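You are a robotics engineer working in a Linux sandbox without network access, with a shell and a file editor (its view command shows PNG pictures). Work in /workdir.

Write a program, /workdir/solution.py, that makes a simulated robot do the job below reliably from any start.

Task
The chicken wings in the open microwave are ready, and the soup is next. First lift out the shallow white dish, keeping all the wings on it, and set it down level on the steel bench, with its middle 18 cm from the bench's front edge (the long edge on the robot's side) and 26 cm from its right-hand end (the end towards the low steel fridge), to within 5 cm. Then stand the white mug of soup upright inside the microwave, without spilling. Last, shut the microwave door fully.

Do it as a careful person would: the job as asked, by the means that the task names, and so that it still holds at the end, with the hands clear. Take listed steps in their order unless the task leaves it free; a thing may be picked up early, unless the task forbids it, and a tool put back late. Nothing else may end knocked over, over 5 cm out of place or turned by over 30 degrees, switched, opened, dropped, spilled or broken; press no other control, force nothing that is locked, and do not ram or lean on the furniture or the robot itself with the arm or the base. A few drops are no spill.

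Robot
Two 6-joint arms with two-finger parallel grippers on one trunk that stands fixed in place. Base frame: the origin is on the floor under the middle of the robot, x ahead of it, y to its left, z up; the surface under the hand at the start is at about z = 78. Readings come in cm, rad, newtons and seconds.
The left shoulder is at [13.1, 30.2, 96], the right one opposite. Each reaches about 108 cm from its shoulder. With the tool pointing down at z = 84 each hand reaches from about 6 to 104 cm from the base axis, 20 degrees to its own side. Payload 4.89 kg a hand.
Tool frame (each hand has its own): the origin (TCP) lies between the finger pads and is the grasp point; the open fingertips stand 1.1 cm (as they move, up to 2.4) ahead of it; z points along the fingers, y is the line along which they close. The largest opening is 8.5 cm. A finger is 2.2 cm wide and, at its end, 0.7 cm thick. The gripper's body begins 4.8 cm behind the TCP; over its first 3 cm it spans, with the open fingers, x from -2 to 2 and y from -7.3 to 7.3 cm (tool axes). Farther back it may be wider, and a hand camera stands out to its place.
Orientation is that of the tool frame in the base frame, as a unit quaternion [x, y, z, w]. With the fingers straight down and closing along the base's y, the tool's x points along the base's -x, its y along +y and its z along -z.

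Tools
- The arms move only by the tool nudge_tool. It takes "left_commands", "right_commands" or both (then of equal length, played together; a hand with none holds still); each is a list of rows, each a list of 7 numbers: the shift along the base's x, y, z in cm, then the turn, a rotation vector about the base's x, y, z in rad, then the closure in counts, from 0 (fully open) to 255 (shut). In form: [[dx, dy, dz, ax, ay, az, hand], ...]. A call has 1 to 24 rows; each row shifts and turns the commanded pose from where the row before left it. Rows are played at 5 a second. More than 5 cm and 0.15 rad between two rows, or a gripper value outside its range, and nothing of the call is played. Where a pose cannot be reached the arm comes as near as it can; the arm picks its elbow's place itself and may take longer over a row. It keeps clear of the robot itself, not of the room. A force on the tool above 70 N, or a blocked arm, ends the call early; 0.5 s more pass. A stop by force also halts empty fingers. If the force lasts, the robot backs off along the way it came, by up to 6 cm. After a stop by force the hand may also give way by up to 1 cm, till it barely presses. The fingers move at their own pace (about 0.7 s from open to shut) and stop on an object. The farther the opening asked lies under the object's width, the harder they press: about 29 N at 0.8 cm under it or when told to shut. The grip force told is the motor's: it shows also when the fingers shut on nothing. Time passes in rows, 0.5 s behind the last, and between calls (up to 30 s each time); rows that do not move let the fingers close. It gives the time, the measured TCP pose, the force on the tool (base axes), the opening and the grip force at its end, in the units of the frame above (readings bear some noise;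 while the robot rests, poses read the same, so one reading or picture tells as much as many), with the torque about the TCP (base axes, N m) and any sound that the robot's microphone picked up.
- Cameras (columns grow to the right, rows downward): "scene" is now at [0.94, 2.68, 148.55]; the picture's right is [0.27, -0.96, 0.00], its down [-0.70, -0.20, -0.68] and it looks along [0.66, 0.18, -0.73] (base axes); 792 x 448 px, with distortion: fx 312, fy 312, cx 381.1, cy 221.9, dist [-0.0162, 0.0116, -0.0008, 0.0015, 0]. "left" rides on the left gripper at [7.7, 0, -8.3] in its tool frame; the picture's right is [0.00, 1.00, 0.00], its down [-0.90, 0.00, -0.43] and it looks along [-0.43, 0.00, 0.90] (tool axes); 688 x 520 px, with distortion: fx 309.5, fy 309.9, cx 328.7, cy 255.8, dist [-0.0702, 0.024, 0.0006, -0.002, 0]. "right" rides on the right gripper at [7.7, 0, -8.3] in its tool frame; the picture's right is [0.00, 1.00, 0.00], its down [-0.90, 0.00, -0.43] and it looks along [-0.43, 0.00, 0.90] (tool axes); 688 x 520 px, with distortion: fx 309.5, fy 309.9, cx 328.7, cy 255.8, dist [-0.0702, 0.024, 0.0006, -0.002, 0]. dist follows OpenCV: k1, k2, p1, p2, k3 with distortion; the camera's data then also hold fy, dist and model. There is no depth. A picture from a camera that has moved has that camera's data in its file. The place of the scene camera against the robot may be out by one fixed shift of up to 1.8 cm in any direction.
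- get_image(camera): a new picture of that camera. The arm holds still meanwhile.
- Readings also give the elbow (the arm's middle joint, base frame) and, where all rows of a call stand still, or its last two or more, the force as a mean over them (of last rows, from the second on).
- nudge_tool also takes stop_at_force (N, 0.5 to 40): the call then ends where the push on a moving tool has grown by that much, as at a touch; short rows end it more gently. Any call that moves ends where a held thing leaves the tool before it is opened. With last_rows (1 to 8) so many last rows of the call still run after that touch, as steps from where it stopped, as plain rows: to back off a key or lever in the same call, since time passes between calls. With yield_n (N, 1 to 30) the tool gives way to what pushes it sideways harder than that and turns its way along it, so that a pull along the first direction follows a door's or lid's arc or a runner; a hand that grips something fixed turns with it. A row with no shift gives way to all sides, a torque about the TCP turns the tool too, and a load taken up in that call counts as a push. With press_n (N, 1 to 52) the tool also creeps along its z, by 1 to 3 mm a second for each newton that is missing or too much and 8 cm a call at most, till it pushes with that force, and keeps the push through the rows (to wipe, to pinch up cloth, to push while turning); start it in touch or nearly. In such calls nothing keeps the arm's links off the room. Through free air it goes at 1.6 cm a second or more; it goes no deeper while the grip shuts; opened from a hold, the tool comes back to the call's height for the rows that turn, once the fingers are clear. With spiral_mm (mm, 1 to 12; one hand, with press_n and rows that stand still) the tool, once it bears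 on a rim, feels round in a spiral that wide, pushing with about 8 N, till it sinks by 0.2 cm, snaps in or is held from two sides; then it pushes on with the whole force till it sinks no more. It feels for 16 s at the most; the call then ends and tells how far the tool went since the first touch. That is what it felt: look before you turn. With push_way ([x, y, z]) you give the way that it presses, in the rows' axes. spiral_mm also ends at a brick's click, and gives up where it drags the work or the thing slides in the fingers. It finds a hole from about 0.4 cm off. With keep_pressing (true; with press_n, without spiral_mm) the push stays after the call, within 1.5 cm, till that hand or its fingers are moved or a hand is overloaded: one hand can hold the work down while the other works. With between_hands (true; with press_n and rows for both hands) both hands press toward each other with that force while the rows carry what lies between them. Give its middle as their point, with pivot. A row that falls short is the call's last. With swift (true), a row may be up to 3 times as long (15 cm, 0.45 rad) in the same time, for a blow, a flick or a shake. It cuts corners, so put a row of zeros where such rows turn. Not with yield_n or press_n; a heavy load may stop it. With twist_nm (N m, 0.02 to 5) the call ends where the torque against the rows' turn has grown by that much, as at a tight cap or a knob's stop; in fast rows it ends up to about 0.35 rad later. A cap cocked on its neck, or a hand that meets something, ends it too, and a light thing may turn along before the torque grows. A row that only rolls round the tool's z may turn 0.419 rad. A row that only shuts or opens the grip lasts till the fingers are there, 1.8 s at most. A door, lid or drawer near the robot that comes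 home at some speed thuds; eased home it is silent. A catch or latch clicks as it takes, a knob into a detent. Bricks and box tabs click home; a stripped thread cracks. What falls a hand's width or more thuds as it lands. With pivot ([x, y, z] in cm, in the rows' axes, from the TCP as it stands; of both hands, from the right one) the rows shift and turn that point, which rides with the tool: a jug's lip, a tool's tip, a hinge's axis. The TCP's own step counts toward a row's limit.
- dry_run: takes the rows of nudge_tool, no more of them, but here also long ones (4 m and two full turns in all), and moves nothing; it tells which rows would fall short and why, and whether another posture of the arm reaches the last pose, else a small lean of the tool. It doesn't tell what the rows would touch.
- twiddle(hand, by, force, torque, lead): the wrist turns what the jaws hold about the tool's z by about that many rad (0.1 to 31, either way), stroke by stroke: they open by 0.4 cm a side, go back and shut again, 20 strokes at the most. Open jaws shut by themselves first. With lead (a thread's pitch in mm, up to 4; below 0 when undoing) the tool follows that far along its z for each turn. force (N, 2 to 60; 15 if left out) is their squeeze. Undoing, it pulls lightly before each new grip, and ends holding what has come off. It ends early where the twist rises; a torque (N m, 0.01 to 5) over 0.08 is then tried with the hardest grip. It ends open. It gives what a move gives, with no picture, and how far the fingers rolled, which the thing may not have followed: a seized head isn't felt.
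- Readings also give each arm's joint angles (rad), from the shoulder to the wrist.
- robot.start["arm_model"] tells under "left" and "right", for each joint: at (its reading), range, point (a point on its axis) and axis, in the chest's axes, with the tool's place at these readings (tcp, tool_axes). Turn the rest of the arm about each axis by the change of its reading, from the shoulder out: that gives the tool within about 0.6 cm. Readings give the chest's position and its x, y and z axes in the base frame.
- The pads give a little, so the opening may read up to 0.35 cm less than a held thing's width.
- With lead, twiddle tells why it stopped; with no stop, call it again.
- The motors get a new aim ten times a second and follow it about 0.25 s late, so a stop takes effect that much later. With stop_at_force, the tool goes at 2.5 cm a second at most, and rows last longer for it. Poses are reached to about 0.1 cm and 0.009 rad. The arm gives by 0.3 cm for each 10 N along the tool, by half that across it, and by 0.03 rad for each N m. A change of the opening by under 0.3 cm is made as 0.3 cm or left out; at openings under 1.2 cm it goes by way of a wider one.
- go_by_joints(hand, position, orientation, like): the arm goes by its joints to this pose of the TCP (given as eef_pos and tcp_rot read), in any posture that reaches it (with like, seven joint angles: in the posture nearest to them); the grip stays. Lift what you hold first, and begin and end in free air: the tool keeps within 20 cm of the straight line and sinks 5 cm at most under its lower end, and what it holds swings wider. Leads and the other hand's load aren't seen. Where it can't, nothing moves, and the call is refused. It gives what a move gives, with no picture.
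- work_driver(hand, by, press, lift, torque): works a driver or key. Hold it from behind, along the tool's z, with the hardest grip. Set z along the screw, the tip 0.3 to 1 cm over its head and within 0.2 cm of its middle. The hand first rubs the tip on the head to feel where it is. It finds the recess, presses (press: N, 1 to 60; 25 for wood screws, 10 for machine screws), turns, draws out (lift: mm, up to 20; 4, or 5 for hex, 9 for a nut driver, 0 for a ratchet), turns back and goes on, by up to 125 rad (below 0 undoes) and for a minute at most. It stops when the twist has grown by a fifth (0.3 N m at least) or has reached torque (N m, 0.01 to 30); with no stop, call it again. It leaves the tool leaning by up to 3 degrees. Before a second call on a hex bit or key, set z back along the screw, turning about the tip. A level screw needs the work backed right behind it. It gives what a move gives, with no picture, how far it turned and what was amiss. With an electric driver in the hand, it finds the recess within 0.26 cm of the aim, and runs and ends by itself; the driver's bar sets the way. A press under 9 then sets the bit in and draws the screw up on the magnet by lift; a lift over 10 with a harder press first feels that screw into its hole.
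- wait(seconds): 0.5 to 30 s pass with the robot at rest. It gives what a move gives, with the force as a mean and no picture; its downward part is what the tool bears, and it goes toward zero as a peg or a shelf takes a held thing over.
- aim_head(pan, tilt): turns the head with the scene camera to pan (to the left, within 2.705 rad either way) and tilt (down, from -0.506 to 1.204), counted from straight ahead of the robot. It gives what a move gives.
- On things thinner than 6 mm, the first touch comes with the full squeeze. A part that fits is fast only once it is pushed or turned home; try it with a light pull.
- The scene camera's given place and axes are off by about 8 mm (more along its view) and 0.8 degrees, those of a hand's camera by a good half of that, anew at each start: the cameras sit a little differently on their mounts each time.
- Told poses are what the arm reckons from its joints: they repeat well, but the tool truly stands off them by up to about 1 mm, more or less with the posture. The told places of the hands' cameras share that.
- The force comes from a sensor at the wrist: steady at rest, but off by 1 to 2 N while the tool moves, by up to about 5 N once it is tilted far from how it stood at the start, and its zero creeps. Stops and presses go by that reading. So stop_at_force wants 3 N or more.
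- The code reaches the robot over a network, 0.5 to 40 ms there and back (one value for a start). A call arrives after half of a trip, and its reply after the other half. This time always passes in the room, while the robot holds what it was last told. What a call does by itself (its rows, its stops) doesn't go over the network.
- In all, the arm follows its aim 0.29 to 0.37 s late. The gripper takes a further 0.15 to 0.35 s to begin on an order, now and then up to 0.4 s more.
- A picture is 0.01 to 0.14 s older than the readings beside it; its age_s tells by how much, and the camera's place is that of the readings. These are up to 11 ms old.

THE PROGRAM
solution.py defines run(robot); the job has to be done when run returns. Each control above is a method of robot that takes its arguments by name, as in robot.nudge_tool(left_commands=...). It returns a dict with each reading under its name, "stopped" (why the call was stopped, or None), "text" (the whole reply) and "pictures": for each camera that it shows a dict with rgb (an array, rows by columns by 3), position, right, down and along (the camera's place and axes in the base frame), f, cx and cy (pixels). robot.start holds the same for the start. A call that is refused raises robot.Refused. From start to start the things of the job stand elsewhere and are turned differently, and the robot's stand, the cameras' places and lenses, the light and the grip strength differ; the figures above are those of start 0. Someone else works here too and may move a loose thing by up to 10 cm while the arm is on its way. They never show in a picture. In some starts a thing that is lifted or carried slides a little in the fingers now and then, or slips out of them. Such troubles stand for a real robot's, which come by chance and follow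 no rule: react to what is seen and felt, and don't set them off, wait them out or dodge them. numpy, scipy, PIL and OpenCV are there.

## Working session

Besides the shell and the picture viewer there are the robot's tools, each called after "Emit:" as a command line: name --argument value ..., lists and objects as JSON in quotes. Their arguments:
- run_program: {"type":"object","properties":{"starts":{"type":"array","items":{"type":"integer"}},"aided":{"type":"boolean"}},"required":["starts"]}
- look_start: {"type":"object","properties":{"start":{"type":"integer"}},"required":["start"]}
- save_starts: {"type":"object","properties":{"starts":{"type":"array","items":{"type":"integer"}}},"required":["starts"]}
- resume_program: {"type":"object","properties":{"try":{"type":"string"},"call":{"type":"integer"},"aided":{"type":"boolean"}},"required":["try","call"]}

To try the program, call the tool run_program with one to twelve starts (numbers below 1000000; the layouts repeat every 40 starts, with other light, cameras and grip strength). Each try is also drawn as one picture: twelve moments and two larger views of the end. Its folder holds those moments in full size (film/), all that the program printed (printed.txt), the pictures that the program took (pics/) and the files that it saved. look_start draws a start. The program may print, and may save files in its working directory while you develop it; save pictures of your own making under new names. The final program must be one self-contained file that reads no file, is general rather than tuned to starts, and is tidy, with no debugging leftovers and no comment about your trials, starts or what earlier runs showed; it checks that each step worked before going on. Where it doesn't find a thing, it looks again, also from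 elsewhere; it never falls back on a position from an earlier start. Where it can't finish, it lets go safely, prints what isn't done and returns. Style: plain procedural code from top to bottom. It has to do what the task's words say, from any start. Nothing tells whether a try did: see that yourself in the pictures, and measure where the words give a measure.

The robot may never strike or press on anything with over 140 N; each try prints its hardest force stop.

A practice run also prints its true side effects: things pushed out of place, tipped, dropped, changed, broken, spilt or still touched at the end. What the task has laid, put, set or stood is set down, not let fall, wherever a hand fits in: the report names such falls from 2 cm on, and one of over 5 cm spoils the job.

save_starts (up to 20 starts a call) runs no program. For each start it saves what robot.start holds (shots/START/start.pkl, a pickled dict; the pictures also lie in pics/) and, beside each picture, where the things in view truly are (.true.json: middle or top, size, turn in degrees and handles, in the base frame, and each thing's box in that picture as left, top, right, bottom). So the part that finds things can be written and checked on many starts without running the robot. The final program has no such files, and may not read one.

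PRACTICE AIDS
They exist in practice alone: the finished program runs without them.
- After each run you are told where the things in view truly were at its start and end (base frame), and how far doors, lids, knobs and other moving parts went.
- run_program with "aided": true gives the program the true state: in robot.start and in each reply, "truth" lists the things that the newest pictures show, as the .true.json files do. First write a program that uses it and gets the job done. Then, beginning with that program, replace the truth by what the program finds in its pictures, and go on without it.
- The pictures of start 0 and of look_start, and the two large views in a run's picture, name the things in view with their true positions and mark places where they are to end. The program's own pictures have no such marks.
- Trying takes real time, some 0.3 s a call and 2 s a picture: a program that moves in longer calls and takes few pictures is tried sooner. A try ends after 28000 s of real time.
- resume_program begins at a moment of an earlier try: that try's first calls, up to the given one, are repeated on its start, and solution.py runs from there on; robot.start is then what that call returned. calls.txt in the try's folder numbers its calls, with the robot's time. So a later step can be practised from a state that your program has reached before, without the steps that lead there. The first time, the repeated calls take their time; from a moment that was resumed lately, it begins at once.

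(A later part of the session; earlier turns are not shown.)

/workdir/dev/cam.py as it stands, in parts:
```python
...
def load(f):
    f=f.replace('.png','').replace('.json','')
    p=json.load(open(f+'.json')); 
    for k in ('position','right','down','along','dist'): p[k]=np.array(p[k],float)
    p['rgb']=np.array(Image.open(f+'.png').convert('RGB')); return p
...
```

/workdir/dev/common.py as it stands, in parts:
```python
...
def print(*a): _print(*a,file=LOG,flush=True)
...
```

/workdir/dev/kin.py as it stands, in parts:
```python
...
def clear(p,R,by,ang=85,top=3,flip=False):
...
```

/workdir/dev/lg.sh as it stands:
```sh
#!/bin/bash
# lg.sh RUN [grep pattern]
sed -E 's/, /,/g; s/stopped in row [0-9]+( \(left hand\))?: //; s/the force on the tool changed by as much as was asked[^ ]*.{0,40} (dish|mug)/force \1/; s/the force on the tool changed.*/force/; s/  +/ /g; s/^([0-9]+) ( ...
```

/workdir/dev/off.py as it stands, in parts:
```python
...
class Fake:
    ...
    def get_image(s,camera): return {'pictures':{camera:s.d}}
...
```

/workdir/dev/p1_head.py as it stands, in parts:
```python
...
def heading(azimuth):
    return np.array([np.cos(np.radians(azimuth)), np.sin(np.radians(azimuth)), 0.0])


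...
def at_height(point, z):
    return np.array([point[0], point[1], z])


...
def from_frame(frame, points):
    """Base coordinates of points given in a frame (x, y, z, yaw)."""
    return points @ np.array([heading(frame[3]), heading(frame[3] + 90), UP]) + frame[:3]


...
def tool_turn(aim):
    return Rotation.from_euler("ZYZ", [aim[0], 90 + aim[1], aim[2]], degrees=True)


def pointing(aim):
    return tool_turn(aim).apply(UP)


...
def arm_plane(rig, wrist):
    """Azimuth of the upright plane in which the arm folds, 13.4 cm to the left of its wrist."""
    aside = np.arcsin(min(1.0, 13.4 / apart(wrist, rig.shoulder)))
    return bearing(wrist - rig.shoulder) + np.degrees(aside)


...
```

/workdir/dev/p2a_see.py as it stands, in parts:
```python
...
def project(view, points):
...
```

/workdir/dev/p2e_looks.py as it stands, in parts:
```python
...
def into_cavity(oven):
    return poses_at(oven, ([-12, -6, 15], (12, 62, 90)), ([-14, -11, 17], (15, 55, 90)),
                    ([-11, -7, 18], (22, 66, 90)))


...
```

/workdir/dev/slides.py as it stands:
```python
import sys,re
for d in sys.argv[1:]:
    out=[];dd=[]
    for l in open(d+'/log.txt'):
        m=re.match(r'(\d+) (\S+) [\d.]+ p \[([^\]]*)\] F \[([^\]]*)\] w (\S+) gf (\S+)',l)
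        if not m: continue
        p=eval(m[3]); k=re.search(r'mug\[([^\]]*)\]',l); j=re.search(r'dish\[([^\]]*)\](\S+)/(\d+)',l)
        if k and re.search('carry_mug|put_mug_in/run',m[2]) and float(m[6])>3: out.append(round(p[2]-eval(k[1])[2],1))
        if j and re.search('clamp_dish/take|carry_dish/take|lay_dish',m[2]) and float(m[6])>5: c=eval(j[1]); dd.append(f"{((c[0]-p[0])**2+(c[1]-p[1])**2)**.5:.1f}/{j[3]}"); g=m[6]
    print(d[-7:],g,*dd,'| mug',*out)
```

View /workdir/runs/041_start248/film.png

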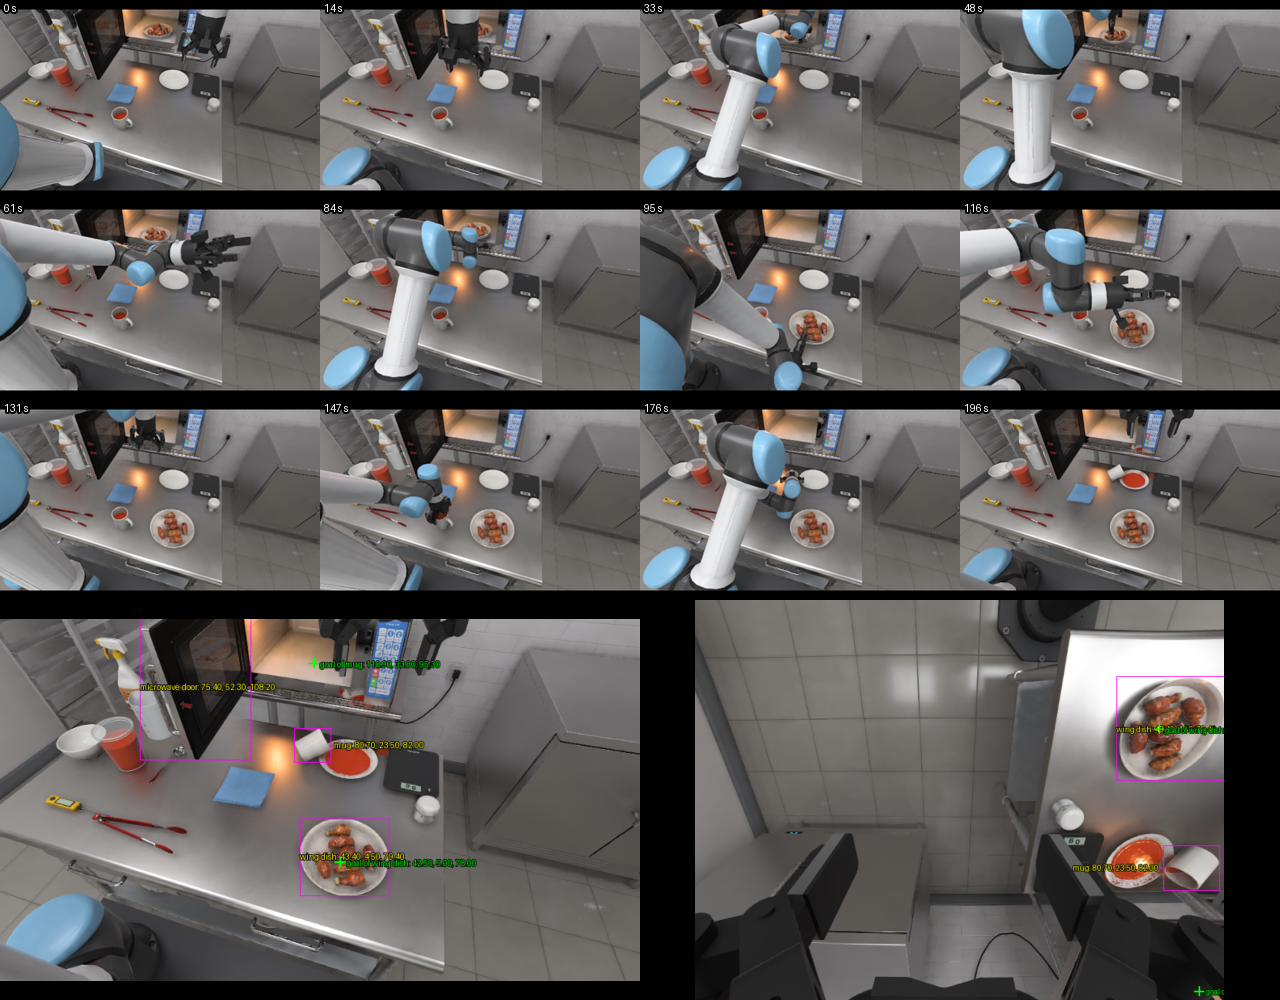

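```bash
cd /workdir; cat > solution.py <<'EOF'
def run(robot):
    s = robot.start
    print([s.get(k) for k in ("time","left_eef_pos","left_ft_force","left_torque","left_gripper_width","left_finger_force","stopped","heard")])
    r = robot.get_image(camera="left")
    for x in r.get("truth"):
        if "mug" in x["name"]: print(x)
EOF
dev/lg.sh 033_start223 | cut -c1-220 | head -20; echo; dev/lg.sh 028_start204 'mug' | grep -v SEE | cut -c1-200 | sed -E 's/dish\[[^ ]*//; s/ wt.*//' | tail -42; python3 dev/slides.py runs/019_* runs/024_* runs/028_*
```

```text
1 f/move 187.4 p [72.95,24.44,93.02] F [-0.4,-4.0,1.0] w 2.03 gf 1.3 STOP the held thing left the tool; the commanded pose is now the dish[42.9,5.0,79.4]-87/0 mug[72.5,24.6,82.7]18/0 wt 7.3:(6.9 2.6 0.7)/0
1 run 187.4 p [72.95,24.44,93.02] F [-0.4,-4.0,1.0] w 2.03 gf 1.3 STOP the held thing left the tool; the commanded pose is now the dish[42.9,5.0,79.4]-87/0 mug[72.5,24.6,82.7]18/0 wt 7.3:(6.9 2.6 0.7)/0
2 f/move 189.8 p [72.97,24.49,105.01] F [-0.7,-4.1,1.0] w 0.0 gf 18.1 dish[42.9,5.0,79.4]-87/0 mug[72.5,24.6,82.7]18/0 wt 
2 run 189.8 p [72.97,24.49,105.01] F [-0.7,-4.1,1.0] w 0.0 gf 18.1 dish[42.9,5.0,79.4]-87/0 mug[72.5,24.6,82.7]18/0 wt 
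3 f/look_for 193.5 p [36.71,14.98,118.29] F [1.0,-0.8,-0.4] w 8.5 gf 0.1 dish[42.9,5.0,79.4]-87/0 mug[72.5,24.6,82.7]18/0 wt 7.6:(-3.8 5.0 0.7)/0 7.6:(0.0 0.2 0.9)/0 7.5:(-3.3 -1.6 0.6)/0 7.4:(3.5 1.2 0.8)/0 7.9:(-6.4 -2
3 look_for/look_for_mug 193.5 p [36.71,14.98,118.29] F [1.0,-0.8,-0.4] w 8.5 gf 0.1 dish[42.9,5.0,79.4]-87/0 mug[72.5,24.6,82.7]18/0 wt 7.6:(-3.8 5.0 0.7)/0 7.6:(0.0 0.2 0.9)/0 7.5:(-3.3 -1.6 0.6)/0 7.4:(3.5 1.2 0.8)/0 7

64 PIC 17 look_at_mug_from_a
65 look_for/look_for_mug 153.8 p [36.63,24.98,118.46] F [0.5,0.2,0.3] w 8.53 gf 0.1  mug[46.3,48.1,82.7]82/0
66 PIC 18 mug
67 look_at_mug_from_above 157.7 p [46.55,40.03,103.96] F [0.2,-0.2,1.0] w 8.53 gf 0.0  mug[46.3,48.1,82.7]82/0
68 PIC 19 look_at_mug_from_a
69 look_at_mug_from_above 161.6 p [46.25,43.07,99.16] F [0.2,0.2,0.9] w 8.53 gf 0.1  mug[46.3,48.1,82.7]82/0
70 look_at_mug_from_above 165.3 p [45.99,46.23,94.26] F [-0.1,0.0,0.1] w 8.53 gf 0.1  mug[46.3,48.1,82.7]82/0
71 PIC 20 look_at_mug_from_a
72 grasp_mug 166.4 p [46.08,46.26,91.16] F [0.5,-0.4,1.0] w 8.53 gf 0.0  mug[46.3,48.1,82.7]82/0
73 feel:grasp_mug 169.7 p [46.02,46.24,84.69] F [0.3,-0.2,1.4] w 8.53 gf 0.1  mug[46.3,48.1,82.7]82/0
74 set_fingers:grasp_mug 171.4 p [46.02,46.25,84.7] F [-0.4,1.2,1.8] w 7.73 gf 31.8  mug[46.2,48.1,82.7]82/0
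75 carry_mug/grasp_mug 173.1 p [46.08,46.28,86.83] F [1.2,-0.2,-5.2] w 7.73 gf 31.6  mug[46.3,48.1,84.9]82/0
76 carry_mug/stage_mug 176.3 p [46.12,34.02,86.84] F [-0.7,0.7,-4.6] w 7.73 gf 31.5  mug[47.8,34.5,84.9]16/0
77 carry_mug/stage_mug 178.1 p [54.63,33.98,86.83] F [-0.3,0.3,-4.9] w 7.73 gf 31.8  mug[56.4,34.5,84.9]16/0
78 carry_mug/stage_mug 179.9 p [63.39,33.95,86.88] F [-0.7,0.4,-3.8] w 7.73 gf 32.4  mug[65.1,34.4,84.9]16/0
79 carry_mug/stage_mug 181.7 p [71.96,33.94,86.81] F [0.7,0.1,-4.2] w 7.73 gf 31.8  mug[73.7,34.4,84.9]16/0
80 feel:stand_mug 184.2 p [72.02,33.98,84.72] F [0.7,0.3,-1.9] w 7.73 gf 31.5 STOP force mug[73.8,34.5,82.8]16/0
81 set_fingers:stand_mug 186.0 p [72.02,33.98,84.72] F [0.1,0.2,0.8] w 8.53 gf 0.1  mug[73.7,34.5,82.7]16/0
82 stage_mug 188.6 p [71.96,33.96,98.02] F [0.2,-0.3,-0.9] w 8.53 gf 0.1  mug[73.7,34.5,82.7]16/0
83 put_mug_in 190.4 p [71.9,33.96,97.0] F [-1.1,0.9,-0.5] w 8.53 gf 0.1  mug[73.7,34.5,82.7]16/0
84 PIC 21 put_mug_in
85 grasp_mug 192.3 p [71.77,33.93,91.49] F [-2.0,-0.1,-2.6] w 8.53 gf 0.0  mug[73.7,34.5,82.7]16/0
86 feel:grasp_mug 195.7 p [71.62,33.89,84.89] F [-2.7,-0.4,-1.2] w 8.53 gf 0.2  mug[73.7,34.5,82.7]16/0
87 set_fingers:grasp_mug 197.7 p [71.61,33.88,84.84] F [-2.7,-0.9,-1.5] w 7.73 gf 31.8  mug[73.7,34.5,82.7]16/0
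88 carry_mug/grasp_mug 199.3 p [71.74,33.93,87.22] F [-1.4,0.0,-7.3] w 7.73 gf 31.7  mug[73.8,34.6,85.1]16/1
89 put_mug_in 202.5 p [80.71,35.62,106.92] F [-1.8,0.6,-8.1] w 7.73 gf 31.3  mug[82.8,36.2,104.8]16/1
90 put_mug_in 206.5 p [108.28,41.32,104.78] F [-2.3,-0.2,-8.0] w 7.73 gf 31.6  mug[110.4,42.0,102.6]16/0
91 feel:stand_mug 209.5 p [108.2,41.34,102.23] F [-2.0,0.2,-5.3] w 7.73 gf 31.6 STOP force mug[110.4,42.0,100.1]16/0
92 set_fingers:stand_mug 211.3 p [108.2,41.34,102.22] F [-2.0,-0.7,-3.3] w 8.53 gf 0.0  mug[110.3,42.0,100.1]16/0
93 put_mug_in 214.3 p [99.57,38.73,102.22] F [-1.6,0.2,-2.7] w 8.53 gf 0.0  mug[110.3,42.0,100.1]16/0
94 put_mug_in 216.5 p [84.66,35.84,113.42] F [-2.2,0.4,-2.5] w 8.53 gf 0.0  mug[110.3,42.0,100.1]16/0
95 look_for/put_mug_in 221.7 p [86.77,37.93,110.47] F [-1.1,0.6,-1.1] w 8.53 gf 0.1  mug[110.3,42.0,100.1]16/0
96 PIC 22 mug_upright_in_mic
97 look_for/shut_door 227.2 p [52.66,37.93,115.53] F [-2.0,1.5,-2.3] w 8.53 gf 0.1  mug[110.3,42.0,100.1]16/0
99 shut_door 229.4 p [50.61,36.01,135.49] F [-1.3,-0.5,-1.5] w 0.0 gf 25.4  mug[110.3,42.0,100.1]16/0
100 shut_door 232.8 p [60.5,69.64,136.84] F [-1.0,-4.5,-0.8] w 0.0 gf 25.9  mug[110.3,42.0,100.1]16/0
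101 shut_door 234.6 p [60.5,69.67,122.91] F [-1.0,-2.4,-1.2] w 0.0 gf 25.7  mug[110.3,42.0,100.1]16/0
102 shut_door 237.0 p [60.96,64.0,122.88] F [-1.0,-2.9,-1.2] w 0.0 gf 26.0  mug[110.3,42.0,100.1]16/0
103 shut_door/run 242.4 p [72.09,38.49,122.88] F [-1.3,-1.5,-2.3] w 0.0 gf 25.7  mug[110.3,42.0,100.1]16/0
104 shut_door/run 246.4 p [89.86,29.44,122.85] F [-2.6,-0.5,-1.7] w 0.0 gf 26.0  mug[110.3,42.0,100.1]16/0
105 feel:shut_door 251.2 p [92.98,29.08,122.94] F [-5.9,-1.1,-0.8] w 0.0 gf 25.7 STOP force mug[110.3,42.0,100.1]16/0
106 shut_door 253.0 p [78.13,29.16,122.86] F [-0.9,-0.6,-2.0] w 0.0 gf 25.5  mug[110.3,42.0,100.1]16/0
tart100 20.0 9.4/1 9.2/12 9.2/12 | mug 1.9 1.9 2.0 1.9 1.9 2.2
tart101 17.4 9.6/1 9.4/13 9.4/12 | mug 2.0 2.0 2.0 2.0 1.9 2.1
tart102 17.6 9.0/2 8.9/12 8.9/12 | mug 1.7 1.7 1.7 1.7 1.7 2.0
tart103 17.5 9.3/1 9.2/12 9.1/12 | mug 1.7 4.0 3.9 1.7 1.7 1.8 1.8 1.7 4.4 1.8 1.7 1.7 2.0
tart104 17.5 9.5/1 9.3/13 9.3/12 | mug 1.7 1.8 1.8 1.8 1.8 2.2
tart105 17.6 9.1/2 8.8/13 8.8/13 | mug 1.7 1.6 1.7 1.7 1.7 2.0
tart106 24.2 9.7/2 9.5/12 9.5/12 | mug 1.8 1.8 1.9 1.7 1.8 2.0
tart107 20.4 9.1/2 9.0/11 8.9/12 | mug 1.8 1.9 1.9 1.8 1.9 1.8 2.1
tart112 15.4 9.6/1 9.3/13 9.3/12 | mug 1.6 1.7 1.8 1.8 1.7 2.2
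start91 19.8 9.8/1 9.6/12 9.6/12 | mug 1.8 1.8 1.8 1.8 2.2
tart100 19.8 9.4/2 9.2/12 9.1/12 | mug 1.9 2.0 2.0 2.0 2.0 2.2
tart102 17.8 9.3/1 9.2/12 9.1/12 | mug 1.7 1.7 1.7 1.7 1.7 2.0
tart104 17.6 9.2/1 9.0/12 9.0/13 | mug 1.8 1.8 1.8 1.8 1.8 2.2
tart113 19.2 9.4/1 8.9/13 8.9/13 | mug 1.8 2.6 2.6 2.9 2.9 2.3
tart114 17.2 9.3/1 9.2/12 9.2/13 | mug 2.0 2.0 2.6 2.6 3.3 2.1
tart115 14.7 9.3/1 9.0/12 9.1/13 | mug 1.9 1.8 1.8 1.8 1.8 2.0
tart204 15.9 9.3/1 9.1/4 8.9/13 8.9/13 | mug 1.9 1.9 1.9 2.0 1.9 2.1
```

Emit:
resume_program --try "041_start248" --call 74 --aided true

```text
start 248: the program ran to its end; ended at 179 s after 1 calls; force stops 0; side effects: mug is still touched; picture: runs/042_start248/film.png
truly, at the start (base frame, cm): wing dish middle [111.2, 31.4, 96.7], turned -90.0 degrees; prep bench top [59.5, 43.0, 78.0], turned -90.0 degrees; mug middle [38.7, 28.6, 82.7], turned -108.0 degrees; microwave top [118.9, 33.8, 95.3], turned -90.0 degrees; microwave door middle [75.4, 52.3, 108.2], turned to 85.0 degrees (shut 0.0, open 105.0); dial middle [64.0, -15.0, 82.8], turned to 0.0 degrees (shut 0.0, open 355.0); kitchen timer middle [64.0, -15.0, 79.7], turned -110.0 degrees
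truly, at the end (base frame, cm): wing dish middle [43.4, 4.5, 79.4], turned -88.0 degrees; mug middle [73.7, 24.3, 84.8], turned 17.0 degrees; microwave top [118.9, 33.8, 95.3], turned -90.0 degrees; microwave door middle [75.4, 52.3, 108.2], turned to 85.0 degrees (shut 0.0, open 105.0); side plate middle [80.5, 11.0, 79.0], turned -90.0 degrees; microfibre cloth middle [59.5, 39.5, 78.3], its own corners [[51.4, 46.6, 78.1], [51.3, 46.0, 78.3], [51.8, 46.1, 78.4], [52.1, 46.4, 78.6]], 27% lying open; air filter flap middle [98.6, 27.1, 89.6], turned to 0.0 degrees (shut 0.0, open 60.0); chicken drumette middle [50.3, 7.5, 80.1], turned 115.0 degrees; double portion key middle [96.0, 7.8, 97.2], slid to -0.0 (shut 0.0, open 0.2); chicken wing flat middle [46.9, 5.8, 80.2], turned -68.0 degrees; start key middle [96.0, 7.8, 99.8], slid to -0.0 (shut 0.0, open 0.2); ten more seconds key middle [96.0, 4.4, 97.2], slid to -0.0 (shut 0.0, open 0.2); number nine key middle [96.0, 5.5, 100.0], slid to -0.0 (shut 0.0, open 0.2); stop key middle [96.0, 7.8, 103.1], slid to -0.0 (shut 0.0, open 0.2); filter lock knob middle [98.1, 2.0, 89.6], turned to -0.0 degrees (shut 0.0, open 90.0); number zero key middle [96.0, 3.3, 100.0], slid to -0.0 (shut 0.0, open 0.2)
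truly, parts that move: microwave door turns from 0 (shut) to 105 (open) degrees: 85 at the start, 85 to 85 on the way, 85 at the end; dial turns from 0 (shut) to 355 (open) degrees: 0 at the start, 0 to 0 on the way, 0 at the end; defrost key slides from 0 (shut) to 2 (open) mm: -0 at the start, -0 to -0 on the way, -0 at the end; half power key slides from 0 (shut) to 2 (open) mm: -0 at the start, -0 to -0 on the way, -0 at the end; medium power key slides from 0 (shut) to 2 (open) mm: -0 at the start, -0 to -0 on the way, -0 at the end; full power key slides from 0 (shut) to 2 (open) mm: -0 at the start, -0 to -0 on the way, -0 at the end; number one key slides from 0 (shut) to 2 (open) mm: -0 at the start, -0 to -0 on the way, -0 at the end; time key slides from 0 (shut) to 2 (open) mm: -0 at the start, -0 to -0 on the way, -0 at the end
[179.2, [71.63, 23.74, 86.94], [2.7, -0.4, -5.1], [0.13, 0.25, 0.13], 7.73, 34.9, None, None]
{'name': 'mug', 'centre': [73.7, 24.3, 84.8], 'size': [11.6, 7.8, 9.5], 'yaw': 17.0, 'tilt': 1, 'foot_top_z': [80.0, 89.7], 'handles': [[78.8, 25.9, 85.7]]}
```

Emit:
resume_program --try "041_start248" --call 75 --aided true

```text
start 248: the program ran to its end; ended at 182 s after 1 calls; force stops 0; side effects: mug tipped; spilled 8 ml or g; mug was dropped, not set down; something was spilt; mug was let fall 7 cm into its place; picture: runs/043_start248/film.png
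truly, at the start (base frame, cm): wing dish middle [111.2, 31.4, 96.7], turned -90.0 degrees; prep bench top [59.5, 43.0, 78.0], turned -90.0 degrees; mug middle [38.7, 28.6, 82.7], turned -108.0 degrees; microwave top [118.9, 33.8, 95.3], turned -90.0 degrees; microwave door middle [75.4, 52.3, 108.2], turned to 85.0 degrees (shut 0.0, open 105.0); dial middle [64.0, -15.0, 82.8], turned to 0.0 degrees (shut 0.0, open 355.0); kitchen timer middle [64.0, -15.0, 79.7], turned -110.0 degrees
truly, at the end (base frame, cm): wing dish middle [43.4, 4.5, 79.4], turned -88.0 degrees; prep bench top [59.5, 43.0, 78.0], turned -90.0 degrees; mug middle [80.7, 23.5, 82.0], turned 11.0 degrees; microwave top [118.9, 33.8, 95.3], turned -90.0 degrees; microwave door middle [75.4, 52.3, 108.2], turned to 85.0 degrees (shut 0.0, open 105.0); air filter flap middle [98.6, 27.1, 89.6], turned to 0.0 degrees (shut 0.0, open 60.0); side plate middle [80.5, 10.9, 79.0], turned -90.0 degrees; start key middle [96.0, 7.8, 99.8], slid to -0.0 (shut 0.0, open 0.2); double portion key middle [96.0, 7.8, 97.2], slid to -0.0 (shut 0.0, open 0.2); stop key middle [96.0, 7.8, 103.1], slid to -0.0 (shut 0.0, open 0.2); time key middle [96.0, 7.8, 105.9], slid to -0.0 (shut 0.0, open 0.2); number nine key middle [96.0, 5.5, 100.0], slid to -0.0 (shut 0.0, open 0.2); full power key middle [96.0, 7.8, 108.7], slid to -0.0 (shut 0.0, open 0.2); number seven key middle [96.0, 5.5, 103.5], slid to -0.0 (shut 0.0, open 0.2); ten more seconds key middle [96.0, 4.4, 97.2], slid to -0.0 (shut 0.0, open 0.2); medium power key middle [96.0, 7.8, 110.7], slid to -0.0 (shut 0.0, open 0.2)
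truly, parts that move: microwave door turns from 0 (shut) to 105 (open) degrees: 85 at the start, 85 to 85 on the way, 85 at the end; dial turns from 0 (shut) to 355 (open) degrees: 0 at the start, 0 to 0 on the way, 0 at the end; air filter flap turns from 0 (shut) to 60 (open) degrees: 0 at the start, 0 to 0 on the way, 0 at the end; double portion key slides from 0 (shut) to 2 (open) mm: -0 at the start, -0 to -0 on the way, -0 at the end; start key slides from 0 (shut) to 2 (open) mm: -0 at the start, -0 to -0 on the way, -0 at the end; ten more seconds key slides from 0 (shut) to 2 (open) mm: -0 at the start, -0 to -0 on the way, -0 at the end; number nine key slides from 0 (shut) to 2 (open) mm: -0 at the start, -0 to -0 on the way, -0 at the end; stop key slides from 0 (shut) to 2 (open) mm: -0 at the start, -0 to -0 on the way, -0 at the end
[181.5, [77.09, 24.86, 98.87], [2.7, -0.2, -0.3], [0.13, 0.23, 0.1], 1.45, 2.0, 'stopped in row 8 (left hand): the held thing left the tool; the commanded pose is now the measured one', None]
{'name': 'mug', 'centre': [80.7, 23.5, 82.0], 'size': [11.6, 7.8, 9.5], 'yaw': 11.0, 'tilt': 66, 'foot_top_z': [73.8, 90.1], 'handles': [[85.1, 23.7, 78.8]]}
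```

```bash
cd /workdir; cp dev/solution_v3.py solution.py; md5sum solution.py
```

```text
225fe6ba4176e80f3773d08fbed26c33  solution.py
```

```bash
cd /workdir; cat dev/x1.py | head -50; cat dev/kin.py | head -70; grep -n DBG dev/p*.py | head -20
```

```text
def run(robot):
    for w in (2.3,3.5,2.2,3.5,2.1,3.5,2.0,3.5,0):
        l=robot.nudge_tool(left_commands=[[0,0,0,0,0,0,round(255*(1-w/8.5))]]*3)
        if w<3: print(w,l['left_finger_force'],l['left_gripper_width'],end=' | ')
import numpy as np
from scipy.spatial.transform import Rotation as Rot
from base import aim
BASE=np.array([6,42,96.])
LIM=np.array([[-2.967,2.967],[-1.658,1.954],[0.035,2.862],[-1.152,4.765],[-2.967,2.967],[-3.054,3.054]])
def ik(p,R,flip=False):
    M=R.as_matrix(); z=M[:,2]; W=np.array(p,float)-24.2*z; d=W-BASE; r=np.hypot(*d[:2])
    if r<13.5: return None
    psi=np.arctan2(d[1],d[0])+np.arcsin(13.4/r)
    u=np.array([np.cos(psi),np.sin(psi),0]); v=np.array([-u[1],u[0],0]); k=np.array([0,0,1.])
    a=np.cross(z,v); a/=np.linalg.norm(a)   # wrist-2 link direction
    q6=np.arccos(-z@v)
    if flip: a=-a; q6=-q6
    w2=W-10*a; w1=w2+12.7*v; s=(w1-BASE)@u; h=(w1-BASE)@k; D=np.hypot(s,h)
    c=(D*D-42.5**2-39.2**2)/(2*42.5*39.2)
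    if abs(c)>1: return None
    q4=np.arccos(c); q2=np.arctan2(s,h)-np.arctan2(39.2*np.sin(q4),42.5+39.2*np.cos(q4))
    phi=np.arctan2(-a@k,a@u); q5=(q2+q4-phi+1.3)%(2*np.pi)-1.3
    q7=-np.arctan2(np.cross(-a,M[:,0])@z,-a@M[:,0])
    E=BASE+42.5*(np.sin(q2)*u+np.cos(q2)*k)
    caps=[('upper',BASE-13.8*v,E-13.8*v,5.5),('elbow',E-14*v,E+0*v,6),('fore',E-.7*v,w1,4.0),('w1',w1+3.2*v,w2,4.3),
          ('w2',w2-1.5*a,W,4.2),('w3',W-2*z,W+10*z,4.2),('body',W+10*z,np.array(p)-9*z,4.3),
          ('link',np.array(p)-6.3*z+5.5*M[:,1],np.array(p)-6.3*z-5.5*M[:,1],1.5),
          ('cam',np.array(p)-9*z+7.9*M[:,0]+1.5*M[:,1],np.array(p)-9*z+7.9*M[:,0]-1.5*M[:,1],2.3)]
    return np.array([-psi,q2,q4,q5,q6,q7]),caps
def boxd(P,lo,hi):
    return np.linalg.norm(np.maximum(np.maximum(np.array(lo)-P,P-np.array(hi)),0),axis=1)
def world(by,ang=85):
    a=np.radians(ang); e=np.array([-np.sin(a),-np.cos(a),0]); n=np.array([-np.cos(a),np.sin(a),0]); H=np.array([97.1,by+11.1,0])
    loc=lambda P:np.c_[(P-H)@e,(P-H)@n,P[:,2]]
    return {'door':lambda P:boxd(loc(P),[-1,-1.5,90.3],[44,1.5,126]),
     'hooks':lambda P:boxd(loc(P),[39,-4,101],[42,0,112]),
     'handle':lambda P:boxd(loc(P),[39,0,95],[41.5,7,118]),
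     'bench':lambda P:boxd(P,[24.5,by-64,60],[94.5,by+64,78]),
     'top':lambda P:boxd(P,[98.7,by-44,117],[150,by+12,126]),
     'floor':lambda P:boxd(P,[98.7,by-44,88],[150,by+12,95.3]),
     'shelf':lambda P:boxd(P,[94,by-46,84],[150,by+16,88]),
     'panel':lambda P:boxd(P,[95.7,by-44,88],[150,by-33,126]),
     'rwall':lambda P:boxd(P,[98.7,by-44,88],[150,by-28.2,126]),
     'jug':lambda P:boxd(P,[64,by+24,78],[84,by+40,96]),
     'spray':lambda P:boxd(P,[78,by+28,78],[94,by+48,108]),
     'tub':lambda P:boxd(P,[52,by+31,78],[66,by+46,92]),
     'table':lambda P:boxd(P,[-30,-70,70],[15,70,79.8]),
     'base':lambda P:np.linalg.norm(P-np.c_[np.full(len(P),6),np.full(len(P),42),np.clip(P[:,2],60,97)],axis=1)-6.5}
def clear(p,R,by,ang=85,top=3,flip=False):
    s=ik(p,R,flip)
    if s is None: return None
    q,caps=s; out=[]
    for n,a,b,r in caps:
        P=np.linspace(a,b,25)
        for m,f in world(by,ang).items():
            if m=='base' and n in('upper','elbow'): continue
            out.append((round(float(f(P).min()-r),1),n,m))
        if n in ('w2','w3','body','link','cam','w1'):
            U=np.linspace(caps[0][1],caps[0][2],30); out.append((round(float(np.linalg.norm(P[:,None]-U,axis=2).min()-r-5.5),1),n,'upper'))
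    return np.round(q,2),sorted(out)[:top]
def dirv(az): return np.array([np.cos(np.radians(az)),np.sin(np.radians(az)),0])
dev/p2a_see.py:1:DBG={}
dev/p2b_cal.py:15:    DBG.update(share=share)
dev/p2c_room.py:42:    DBG.update(share=share,panel=panel,parts=parts,roll=oven[4])
dev/p2c_room.py:58:    DBG.update(votes=votes,face=face,angles=angles)
dev/p2c_room.py:78:    DBG.update(best=[best])
dev/p2c_room.py:85:    DBG.update(share=share)
dev/p2d_things.py:36:    DBG.update(share=share, foot=foot)
dev/p2d_things.py:76:    DBG['met']=np.array(met)
dev/p2d_things.py:91:    DBG.update(hv=votes)
dev/p2d_things.py:102:    DBG['sharp']=sharp
```

```bash
cd /workdir; python3 - <<'EOF'
import json,glob,numpy as np,pickle
from PIL import Image
import solution as S
from types import SimpleNamespace
import cv2
# rectify the handle's plane from stored pictures with a side view
out=[]
for f in sorted(glob.glob('runs/0[12]*/*.pkl')+glob.glob('runs/03*/*.pkl')):
    d=pickle.load(open(f,'rb'))
    if 'truth' not in d or 'mug' not in d['truth'] or 'mount' not in d: continue
    m=d['truth']['mug']
    if m['centre'][2]>83: continue
    foot=np.array(m['centre'])-1.9*S.heading(m['yaw']); foot[2]=78
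    h=foot+5.5*S.heading(m['yaw'])+5*S.UP
    v=h-np.array(d['position']); dist=np.linalg.norm(v); v/=dist
    c=abs(v@S.heading(m['yaw']+90))
    if v@np.array(d['along'])>0.75: out.append((c/dist,c,dist,f))
out.sort(reverse=True)
for o in out[:8]: print(o)
T=[]
for o in out[:6]:
    d=pickle.load(open(o[3],'rb')); m=d['truth']['mug']
    v=SimpleNamespace(**d); v.position=np.array(v.position)+S.Rotation.from_quat(d['quat']).apply(d['mount']); v.axes=np.array([v.right,v.down,v.along])
    foot=np.array(m['centre'])-1.9*S.heading(m['yaw']); foot[2]=78
    X,Z=np.meshgrid(np.arange(2,9,1/30),np.arange(10,0,-1/30))
    P=foot+X[...,None]*S.heading(m['yaw'])+Z[...,None]*S.UP
    px=S.project(v,P).astype(np.float32)
    im=cv2.remap(np.array(v.rgb),px[...,0],px[...,1],cv2.INTER_CUBIC)
    im[::30,::3]=(255,0,0); im[::3,::30]=(255,0,0); T.append(im)
Image.fromarray(np.hstack(T)).save('/tmp/a.png')
EOF
```

```text
(np.float64(0.0296022962547783), np.float64(0.8129589775081286), np.float64(27.46269987001105), 'runs/025_start102/01_run.pkl')
(np.float64(0.014567126752996828), np.float64(0.6119352824652141), np.float64(42.00796030962822), 'runs/024_start104/10_dish_on_bench.pkl')
(np.float64(0.01455278499561562), np.float64(0.6130761150637456), np.float64(42.127751852889304), 'runs/019_start104/10_dish_on_bench.pkl')
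(np.float64(0.011185649115698474), np.float64(0.43956036087054273), np.float64(39.296812936286614), 'runs/019_start102/11_dish_on_bench.pkl')
(np.float64(0.011177520047204724), np.float64(0.43988567112008803), np.float64(39.35449628024552), 'runs/024_start102/10_dish_on_bench.pkl')
(np.float64(0.01117478693122931), np.float64(0.43838882156753567), np.float64(39.23017273308402), 'runs/024_start102/11_dish_on_bench.pkl')
(np.float64(0.011134087092280198), np.float64(0.4384923050523902), np.float64(39.38287004746156), 'runs/019_start102/10_dish_on_bench.pkl')
(np.float64(0.008633949325183658), np.float64(0.4342201553164697), np.float64(50.29218251836718), 'runs/024_start113/04_benchs_corner.pkl')
```

View /tmp/a.png

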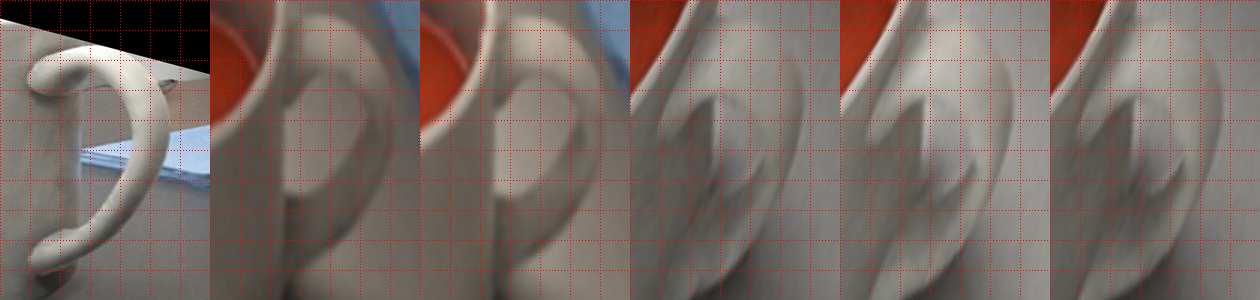

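```bash
cd /workdir; cat runs/035_start223/solution.py | sed -n '/^def run/,$p' | sed -n '28,48p'; cd dev; python3 - <<'EOF'
import sys; sys.path.insert(0,'..')
import numpy as np, kin, solution as S
for by in (43,63):
    oven=np.array([98.7,by-8.95,95.3,0]); spot=S.at_height(S.from_frame(oven,[-26.7,-10,0]),78)
    inside=S.from_frame(oven,[8,-2.5,0])
    print('by',by,spot,inside)
    for name,p,aim in [('look',spot+17*S.UP-4*S.heading(5),(5,45,-180)),('pre',spot+6.5*S.UP-7*S.heading(5),(5,6,-180)),('grasp',spot+5.6*S.UP,(5,6,-180)),
        ('grasp17',spot+5.6*S.UP,(17,6,-180)),
        ('up',S.at_height(spot,95.3+8.5),(12,6,-180)),('mid',inside+8.3*S.UP-14*S.heading(14),(17,6,-180)),('in',inside+8.3*S.UP,(17,6,-180)),('in10',inside+8.3*S.UP,(10,6,-180)),('in25',inside+8.3*S.UP,(25,6,-180)),('down',inside+5.3*S.UP,(17,6,-180))]:
        print(name,np.round(p,1),kin.clear(p,S.tool_turn(aim),by,flip=True))
EOF
```

```text
            print(f"Could not let go properly: {trouble}.")
def run(robot):
    rig=SimpleNamespace(robot=robot,shoulder=np.array([5.9,42,96]),now=robot.start,aim=(17,30,0),opening=0,mount=np.array([0.1,-0.1,0.1]),taken_at=(np.array([71.6,24,84.8]),(17,30,0)),empty=0,spot=np.array([69.9,24.1,78.]),clicked=False)
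    oven=np.array([98.7,34.05,95.3,0]); inside = from_frame(oven, [9.5, -2.5, 0])
    print(robot.start['left_eef_pos'],robot.start['left_ft_force'])
    move(rig, inside + 11.5 * UP - 28 * heading(oven[3] + 12), step=2.6)
    print(rig.now['stopped'],rig.now['left_gripper_width'],tcp(rig))
    if mug_is_lost(rig):
        rig.taken_at = None
        move(rig, tcp(rig) + 12 * UP, step=2)
        stage_mug(rig,oven)
        put_mug_in(rig,oven)
        shut_door(rig,oven)


import pickle, inspect
_LOG=open('log.txt','w'); _T={}
def log(*a): print(*a,file=_LOG,flush=True)
def _r(x): return None if x is None else np.round(np.array(x,float),2).tolist()
_run=run
def _wings(l):
by 43 [72.   24.05 78.  ] [106.7   31.55  95.3 ]
look [68.  23.7 95. ] (array([ 0.14,  0.45,  1.52, -0.4 , -1.73,  0.16]), [(7.9, 'w1', 'hooks'), (8.1, 'w1', 'door'), (9.6, 'w1', 'handle')])
pre [65.  23.4 84.5] (array([ 0.2 ,  0.55,  2.13,  1.01, -1.85,  0.03]), [(3.1, 'body', 'bench'), (3.8, 'w3', 'bench'), (4.8, 'w2', 'bench')])
grasp [72.  24.  83.6] (array([ 0.15,  0.65,  1.96,  0.93, -1.81,  0.03]), [(2.2, 'body', 'bench'), (2.9, 'w3', 'bench'), (3.9, 'w2', 'bench')])
grasp17 [72.  24.  83.6] (array([ 0.25,  0.7 ,  1.85,  0.86, -2.12,  0.06]), [(2.2, 'body', 'bench'), (2.9, 'w3', 'bench'), (3.9, 'w2', 'bench')])
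up [ 72.   24.  103.8] (array([ 0.21,  0.33,  1.77,  0.42, -1.99,  0.05]), [(8.8, 'w1', 'hooks'), (10.1, 'w1', 'door'), (10.7, 'upper', 'table')])
mid [ 93.1  28.2 103.6] (array([ 0.11,  0.77,  1.08,  0.16, -1.98,  0.05]), [(8.9, 'fore', 'door'), (9.3, 'w1', 'door'), (10.0, 'fore', 'hooks')])
in [106.7  31.6 103.6] None
in10 [106.7  31.6 103.6] (array([ 0.02,  1.18,  0.29, -0.2 , -1.76,  0.02]), [(2.1, 'fore', 'hooks'), (2.3, 'cam', 'top'), (3.9, 'w1', 'door')])
in25 [106.7  31.6 103.6] None
down [106.7  31.6 100.6] (array([ 0.05,  1.28,  0.17, -0.24, -1.92,  0.04]), [(2.0, 'body', 'floor'), (3.8, 'fore', 'hooks'), (4.5, 'link', 'floor')])
by 63 [72.   44.05 78.  ] [106.7   51.55  95.3 ]
look [68.  43.7 95. ] (array([-0.31,  0.35,  1.66, -0.35, -1.42, -0.16]), [(5.0, 'w1', 'door'), (6.0, 'w1', 'hooks'), (7.1, 'w1', 'handle')])
pre [65.  43.4 84.5] (array([-0.37,  0.48,  2.3 ,  1.1 , -1.29, -0.03]), [(3.1, 'body', 'bench'), (3.8, 'w3', 'bench'), (4.8, 'w2', 'bench')])
grasp [72.  44.  83.6] (array([-0.32,  0.59,  2.1 ,  1.01, -1.34, -0.03]), [(2.2, 'body', 'bench'), (2.9, 'w3', 'bench'), (3.9, 'w2', 'bench')])
grasp17 [72.  44.  83.6] (array([-0.2 ,  0.61,  2.06,  0.99, -1.67,  0.01]), [(2.2, 'body', 'bench'), (2.9, 'w3', 'bench'), (3.9, 'w2', 'bench')])
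up [ 72.   44.  103.8] (array([-0.25,  0.2 ,  1.94,  0.47, -1.53, -0.  ]), [(10.7, 'upper', 'table'), (11.8, 'w1', 'door'), (11.8, 'w1', 'hooks')])
mid [ 93.1  48.2 103.6] (array([-0.2 ,  0.68,  1.23,  0.23, -1.67,  0.01]), [(8.8, 'w1', 'door'), (9.9, 'w1', 'hooks'), (10.3, 'link', 'rwall')])
in [106.7  51.6 103.6] (array([-0.21,  1.13,  0.39, -0.16, -1.66,  0.01]), [(2.3, 'cam', 'top'), (5.0, 'body', 'floor'), (6.6, 'w1', 'door')])
in10 [106.7  51.6 103.6] (array([-0.24,  1.1 ,  0.45, -0.12, -1.5 , -0.01]), [(2.3, 'cam', 'top'), (3.7, 'w1', 'door'), (5.0, 'body', 'floor')])
in25 [106.7  51.6 103.6] (array([-0.16,  1.23,  0.19, -0.26, -1.84,  0.03]), [(2.3, 'cam', 'top'), (4.9, 'body', 'floor'), (6.7, 'w3', 'floor')])
down [106.7  51.6 100.6] (array([-0.21,  1.13,  0.47, -0.08, -1.66,  0.01]), [(2.0, 'body', 'floor'), (4.5, 'link', 'floor'), (4.5, 'w3', 'floor')])
```

```bash
cd /workdir/dev; python3 - <<'EOF'
import sys; sys.path.insert(0,'..')
import numpy as np, kin, solution as S
for pitch in (0,3,6):
  for y,az in ((-2.5,10),(-5,5),(-5,10),(-7,0),(-7,5),(-8,3)):
    row=[]
    for by in (43,53,63):
        oven=np.array([98.7,by-8.95,95.3,0]); best=None
        for d in np.arange(5,14,.5):
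            r=kin.clear(S.from_frame(oven,[d,y,7.6]),S.tool_turn((az,pitch,-180)),by,flip=True,top=30)
            if r is None or r[0][2]<0.25: break
            best=(float(d),[c for c in r[1] if c[2] not in('top','floor')][0])
        row.append(best)
    print(pitch,y,az,row)
EOF
cd ..; python3 - <<'EOF'
import glob,json,collections
c=collections.Counter()
for f in glob.glob('shots/*/pics/000_scene.true.json'):
    d=json.load(open(f)); T=d if isinstance(d,list) else d.get('things',d)
    for t in T:
        if t['name']=='microwave door': c[tuple(t['centre'])]+=1
print(c)
EOF
```

```text
0 -2.5 10 [(10.0, (1.9, 'fore', 'hooks')), (11.0, (4.0, 'w1', 'door')), (11.0, (4.1, 'w1', 'door'))]
0 -5 5 [(10.0, (2.2, 'fore', 'hooks')), (11.5, (4.4, 'w1', 'door')), (11.5, (4.6, 'w1', 'door'))]
0 -5 10 [(9.5, (3.5, 'fore', 'hooks')), (11.0, (6.2, 'link', 'rwall')), (11.5, (6.2, 'link', 'rwall'))]
0 -7 0 [(10.5, (2.1, 'fore', 'hooks')), (11.5, (4.3, 'w1', 'door')), (11.5, (4.4, 'w1', 'door'))]
0 -7 5 [(10.0, (3.5, 'fore', 'hooks')), (11.5, (4.7, 'link', 'rwall')), (11.5, (4.7, 'link', 'rwall'))]
0 -8 3 [(10.0, (3.6, 'fore', 'hooks')), (11.5, (3.9, 'link', 'rwall')), (11.5, (3.9, 'link', 'rwall'))]
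3 -2.5 10 [(9.0, (2.0, 'fore', 'hooks')), (10.5, (3.9, 'w1', 'door')), (10.5, (4.0, 'w1', 'door'))]
3 -5 5 [(9.5, (2.2, 'fore', 'hooks')), (10.5, (4.3, 'w1', 'door')), (10.5, (4.4, 'w1', 'door'))]
3 -5 10 [(8.5, (3.5, 'fore', 'hooks')), (10.0, (6.2, 'link', 'rwall')), (10.5, (6.2, 'link', 'rwall'))]
3 -7 0 [(9.5, (2.1, 'fore', 'hooks')), (10.5, (4.2, 'w1', 'door')), (10.5, (4.3, 'w1', 'door'))]
3 -7 5 [(9.0, (3.5, 'fore', 'hooks')), (10.5, (4.7, 'link', 'rwall')), (10.5, (4.7, 'link', 'rwall'))]
3 -8 3 [(9.0, (3.6, 'fore', 'hooks')), (10.5, (3.9, 'link', 'rwall')), (11.0, (3.9, 'link', 'rwall'))]
6 -2.5 10 [(8.0, (2.1, 'fore', 'hooks')), (9.5, (3.8, 'w1', 'door')), (9.5, (3.9, 'w1', 'door'))]
6 -5 5 [(8.5, (2.2, 'fore', 'hooks')), (9.5, (4.2, 'w1', 'door')), (9.5, (4.2, 'w1', 'door'))]
6 -5 10 [(7.5, (3.6, 'fore', 'hooks')), (9.5, (6.2, 'link', 'rwall')), (9.5, (6.2, 'link', 'rwall'))]
6 -7 0 [(8.5, (2.2, 'fore', 'hooks')), (10.0, (4.1, 'w1', 'door')), (10.0, (4.2, 'w1', 'door'))]
6 -7 5 [(8.0, (3.5, 'fore', 'hooks')), (9.5, (4.7, 'link', 'rwall')), (10.0, (4.7, 'link', 'rwall'))]
6 -8 3 [(8.0, (3.6, 'fore', 'hooks')), (9.5, (3.9, 'link', 'rwall')), (10.0, (3.9, 'link', 'rwall'))]
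Counter({(75.4, 52.3, 108.2): 24, (75.4, 62.3, 108.2): 9, (75.4, 57.3, 108.2): 6, (75.4, 72.3, 108.2): 1})
```

```bash
cd /workdir/dev; cat > /tmp/pp.py <<'EOF'
import sys; sys.path.insert(0,'/workdir'); sys.path.insert(0,'/workdir/dev')
import numpy as np, kin, solution as S
from types import SimpleNamespace
rig=SimpleNamespace(shoulder=np.array([6,42,96.]))
def seg(name,a,b,by,flip):
    worst=[];Q=[]
    for s in np.linspace(0,1,25):
        p=a[0]+(b[0]-a[0])*s; aim=np.array(a[1])+(np.array(b[1])-np.array(a[1]))*s
        r=kin.clear(p,S.tool_turn(aim),by,flip=flip,top=2)
        if r is None: print(name,'unreach',s); return
        Q.append(r[0]); worst+=r[1]
    Q=np.array(Q); seen=set(); w=[]
    for c in sorted(worst):
        if c[1:] not in seen: seen.add(c[1:]); w.append(c)
    print(f'{name:10s}',np.round((np.minimum(Q-kin.LIM[:,0],kin.LIM[:,1]-Q)).min(0),2),np.round(abs(np.diff(Q,axis=0)).max(),2),w[:3])
for by in (43,63):
    oven=np.array([98.7,by-8.95,95.3,0]); spot=S.at_height(S.from_frame(oven,[-26.7,-10,0]),78)
    inside=S.from_frame(oven,[8.5,-6,0]); wrist=S.from_frame(oven,[-50,-22,22])
    un,fl=[(lambda a:(wrist+24.2*S.pointing(a),a))((S.arm_plane(rig,wrist)-90,25*s,0)) for s in (1,-1)]
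    A=(4,3,-180); B=(8,3,-180)
    staged=(spot+20*S.UP,(94,90,0)); look=(spot+15*S.UP-7*S.heading(4),(4,45,-180)); g=spot+5.6*S.UP+.5*S.heading(4)
    print(by)
    seg('toflip',staged,un,by,False); seg('tolook',fl,look,by,True); seg('pre',look,(g-6.5*S.pointing(A),A),by,True)
    up=(S.at_height(g,95.3+8.2),B); seg('rise',(g,A),up,by,True); inn=(inside+7.8*S.UP,B); seg('in',up,inn,by,True)
    dn=(inside+5.2*S.UP,B); seg('down',inn,dn,by,True); out=(dn[0]-18*S.pointing(B),B); seg('out',dn,out,by,True); seg('back',out,fl,by,True)
    seg('fail',(S.at_height(g-6.5*S.pointing(A),98),A),fl,by,True)
    c=S.into_cavity(oven)[0]; seg('check',un,c,by,False)
EOF
python3 /tmp/pp.py
```

```text
43
toflip     [2.53 1.47 0.68 1.79 1.13 1.34] 0.3 [(4.7, 'w1', 'door'), (6.7, 'fore', 'door'), (10.7, 'upper', 'table')]
tolook     [2.62 1.55 0.83 0.83 1.25 1.02] 0.3 [(6.5, 'w1', 'hooks'), (6.8, 'w1', 'door'), (10.4, 'fore', 'door')]
pre        [2.79 1.35 0.72 0.83 1.15 2.9 ] 0.07 [(2.1, 'body', 'bench'), (2.5, 'w3', 'bench'), (5.4, 'w1', 'hooks')]
rise       [2.79 1.28 0.89 1.68 1.08 3.03] 0.03 [(1.8, 'body', 'bench'), (2.1, 'w3', 'bench'), (5.6, 'w1', 'hooks')]
in         [2.79 0.76 0.29 1.03 1.08 3.03] 0.16 [(3.2, 'cam', 'top'), (3.7, 'fore', 'hooks'), (4.2, 'body', 'floor')]
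down       [2.92 0.76 0.29 1.03 1.21 3.04] 0.01 [(1.4, 'body', 'floor'), (3.2, 'cam', 'top'), (3.6, 'fore', 'hooks')]
out        [2.86 0.77 0.36 1.1  1.15 3.04] 0.08 [(1.4, 'body', 'floor'), (3.6, 'fore', 'hooks'), (4.1, 'link', 'floor')]
back       [2.62 1.28 0.86 1.54 1.15 1.48] 0.15 [(1.9, 'w1', 'door'), (2.0, 'w1', 'hooks'), (5.8, 'w1', 'handle')]
fail       [2.62 1.61 0.65 1.88 1.15 1.47] 0.15 [(9.4, 'w1', 'hooks'), (9.6, 'w1', 'door'), (10.7, 'upper', 'table')]
check      [2.62 1.39 0.82 2.02 1.28 1.48] 0.13 [(3.8, 'w1', 'door'), (5.9, 'fore', 'door'), (7.2, 'w1', 'handle')]
63
toflip     [2.73 1.53 0.54 1.83 1.18 1.48] 0.26 [(7.7, 'w1', 'door'), (9.6, 'w1', 'hooks'), (10.7, 'upper', 'table')]
tolook     [2.55 1.47 0.64 0.87 1.58 1.01] 0.33 [(5.5, 'w1', 'door'), (6.1, 'w1', 'hooks'), (10.7, 'upper', 'table')]
pre        [2.59 1.41 0.57 0.87 1.58 2.86] 0.07 [(2.1, 'body', 'bench'), (2.5, 'w3', 'bench'), (5.5, 'w1', 'door')]
rise       [2.64 1.33 0.76 1.72 1.55 3.04] 0.03 [(1.8, 'body', 'bench'), (2.1, 'w3', 'bench'), (10.7, 'upper', 'table')]
in         [2.68 0.87 0.5  1.14 1.47 3.04] 0.12 [(3.2, 'cam', 'top'), (4.0, 'body', 'floor'), (4.9, 'w1', 'hooks')]
down       [2.76 0.86 0.5  1.14 1.47 3.05] 0.01 [(1.4, 'body', 'floor'), (3.2, 'cam', 'top'), (3.9, 'w3', 'floor')]
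out        [2.74 0.86 0.54 1.2  1.47 3.05] 0.06 [(1.4, 'body', 'floor'), (3.9, 'w3', 'floor'), (4.1, 'link', 'floor')]
back       [2.65 1.35 0.69 1.59 1.49 1.48] 0.14 [(4.5, 'w1', 'hooks'), (6.4, 'w1', 'door'), (10.7, 'upper', 'table')]
fail       [2.53 1.49 0.58 1.91 1.71 1.48] 0.13 [(10.7, 'upper', 'table'), (16.2, 'body', 'bench'), (16.5, 'upper', 'bench')]
check      [2.72 1.44 0.68 2.1  1.42 1.45] 0.1 [(6.4, 'w1', 'door'), (8.6, 'link', 'top'), (10.4, 'fore', 'door')]
```

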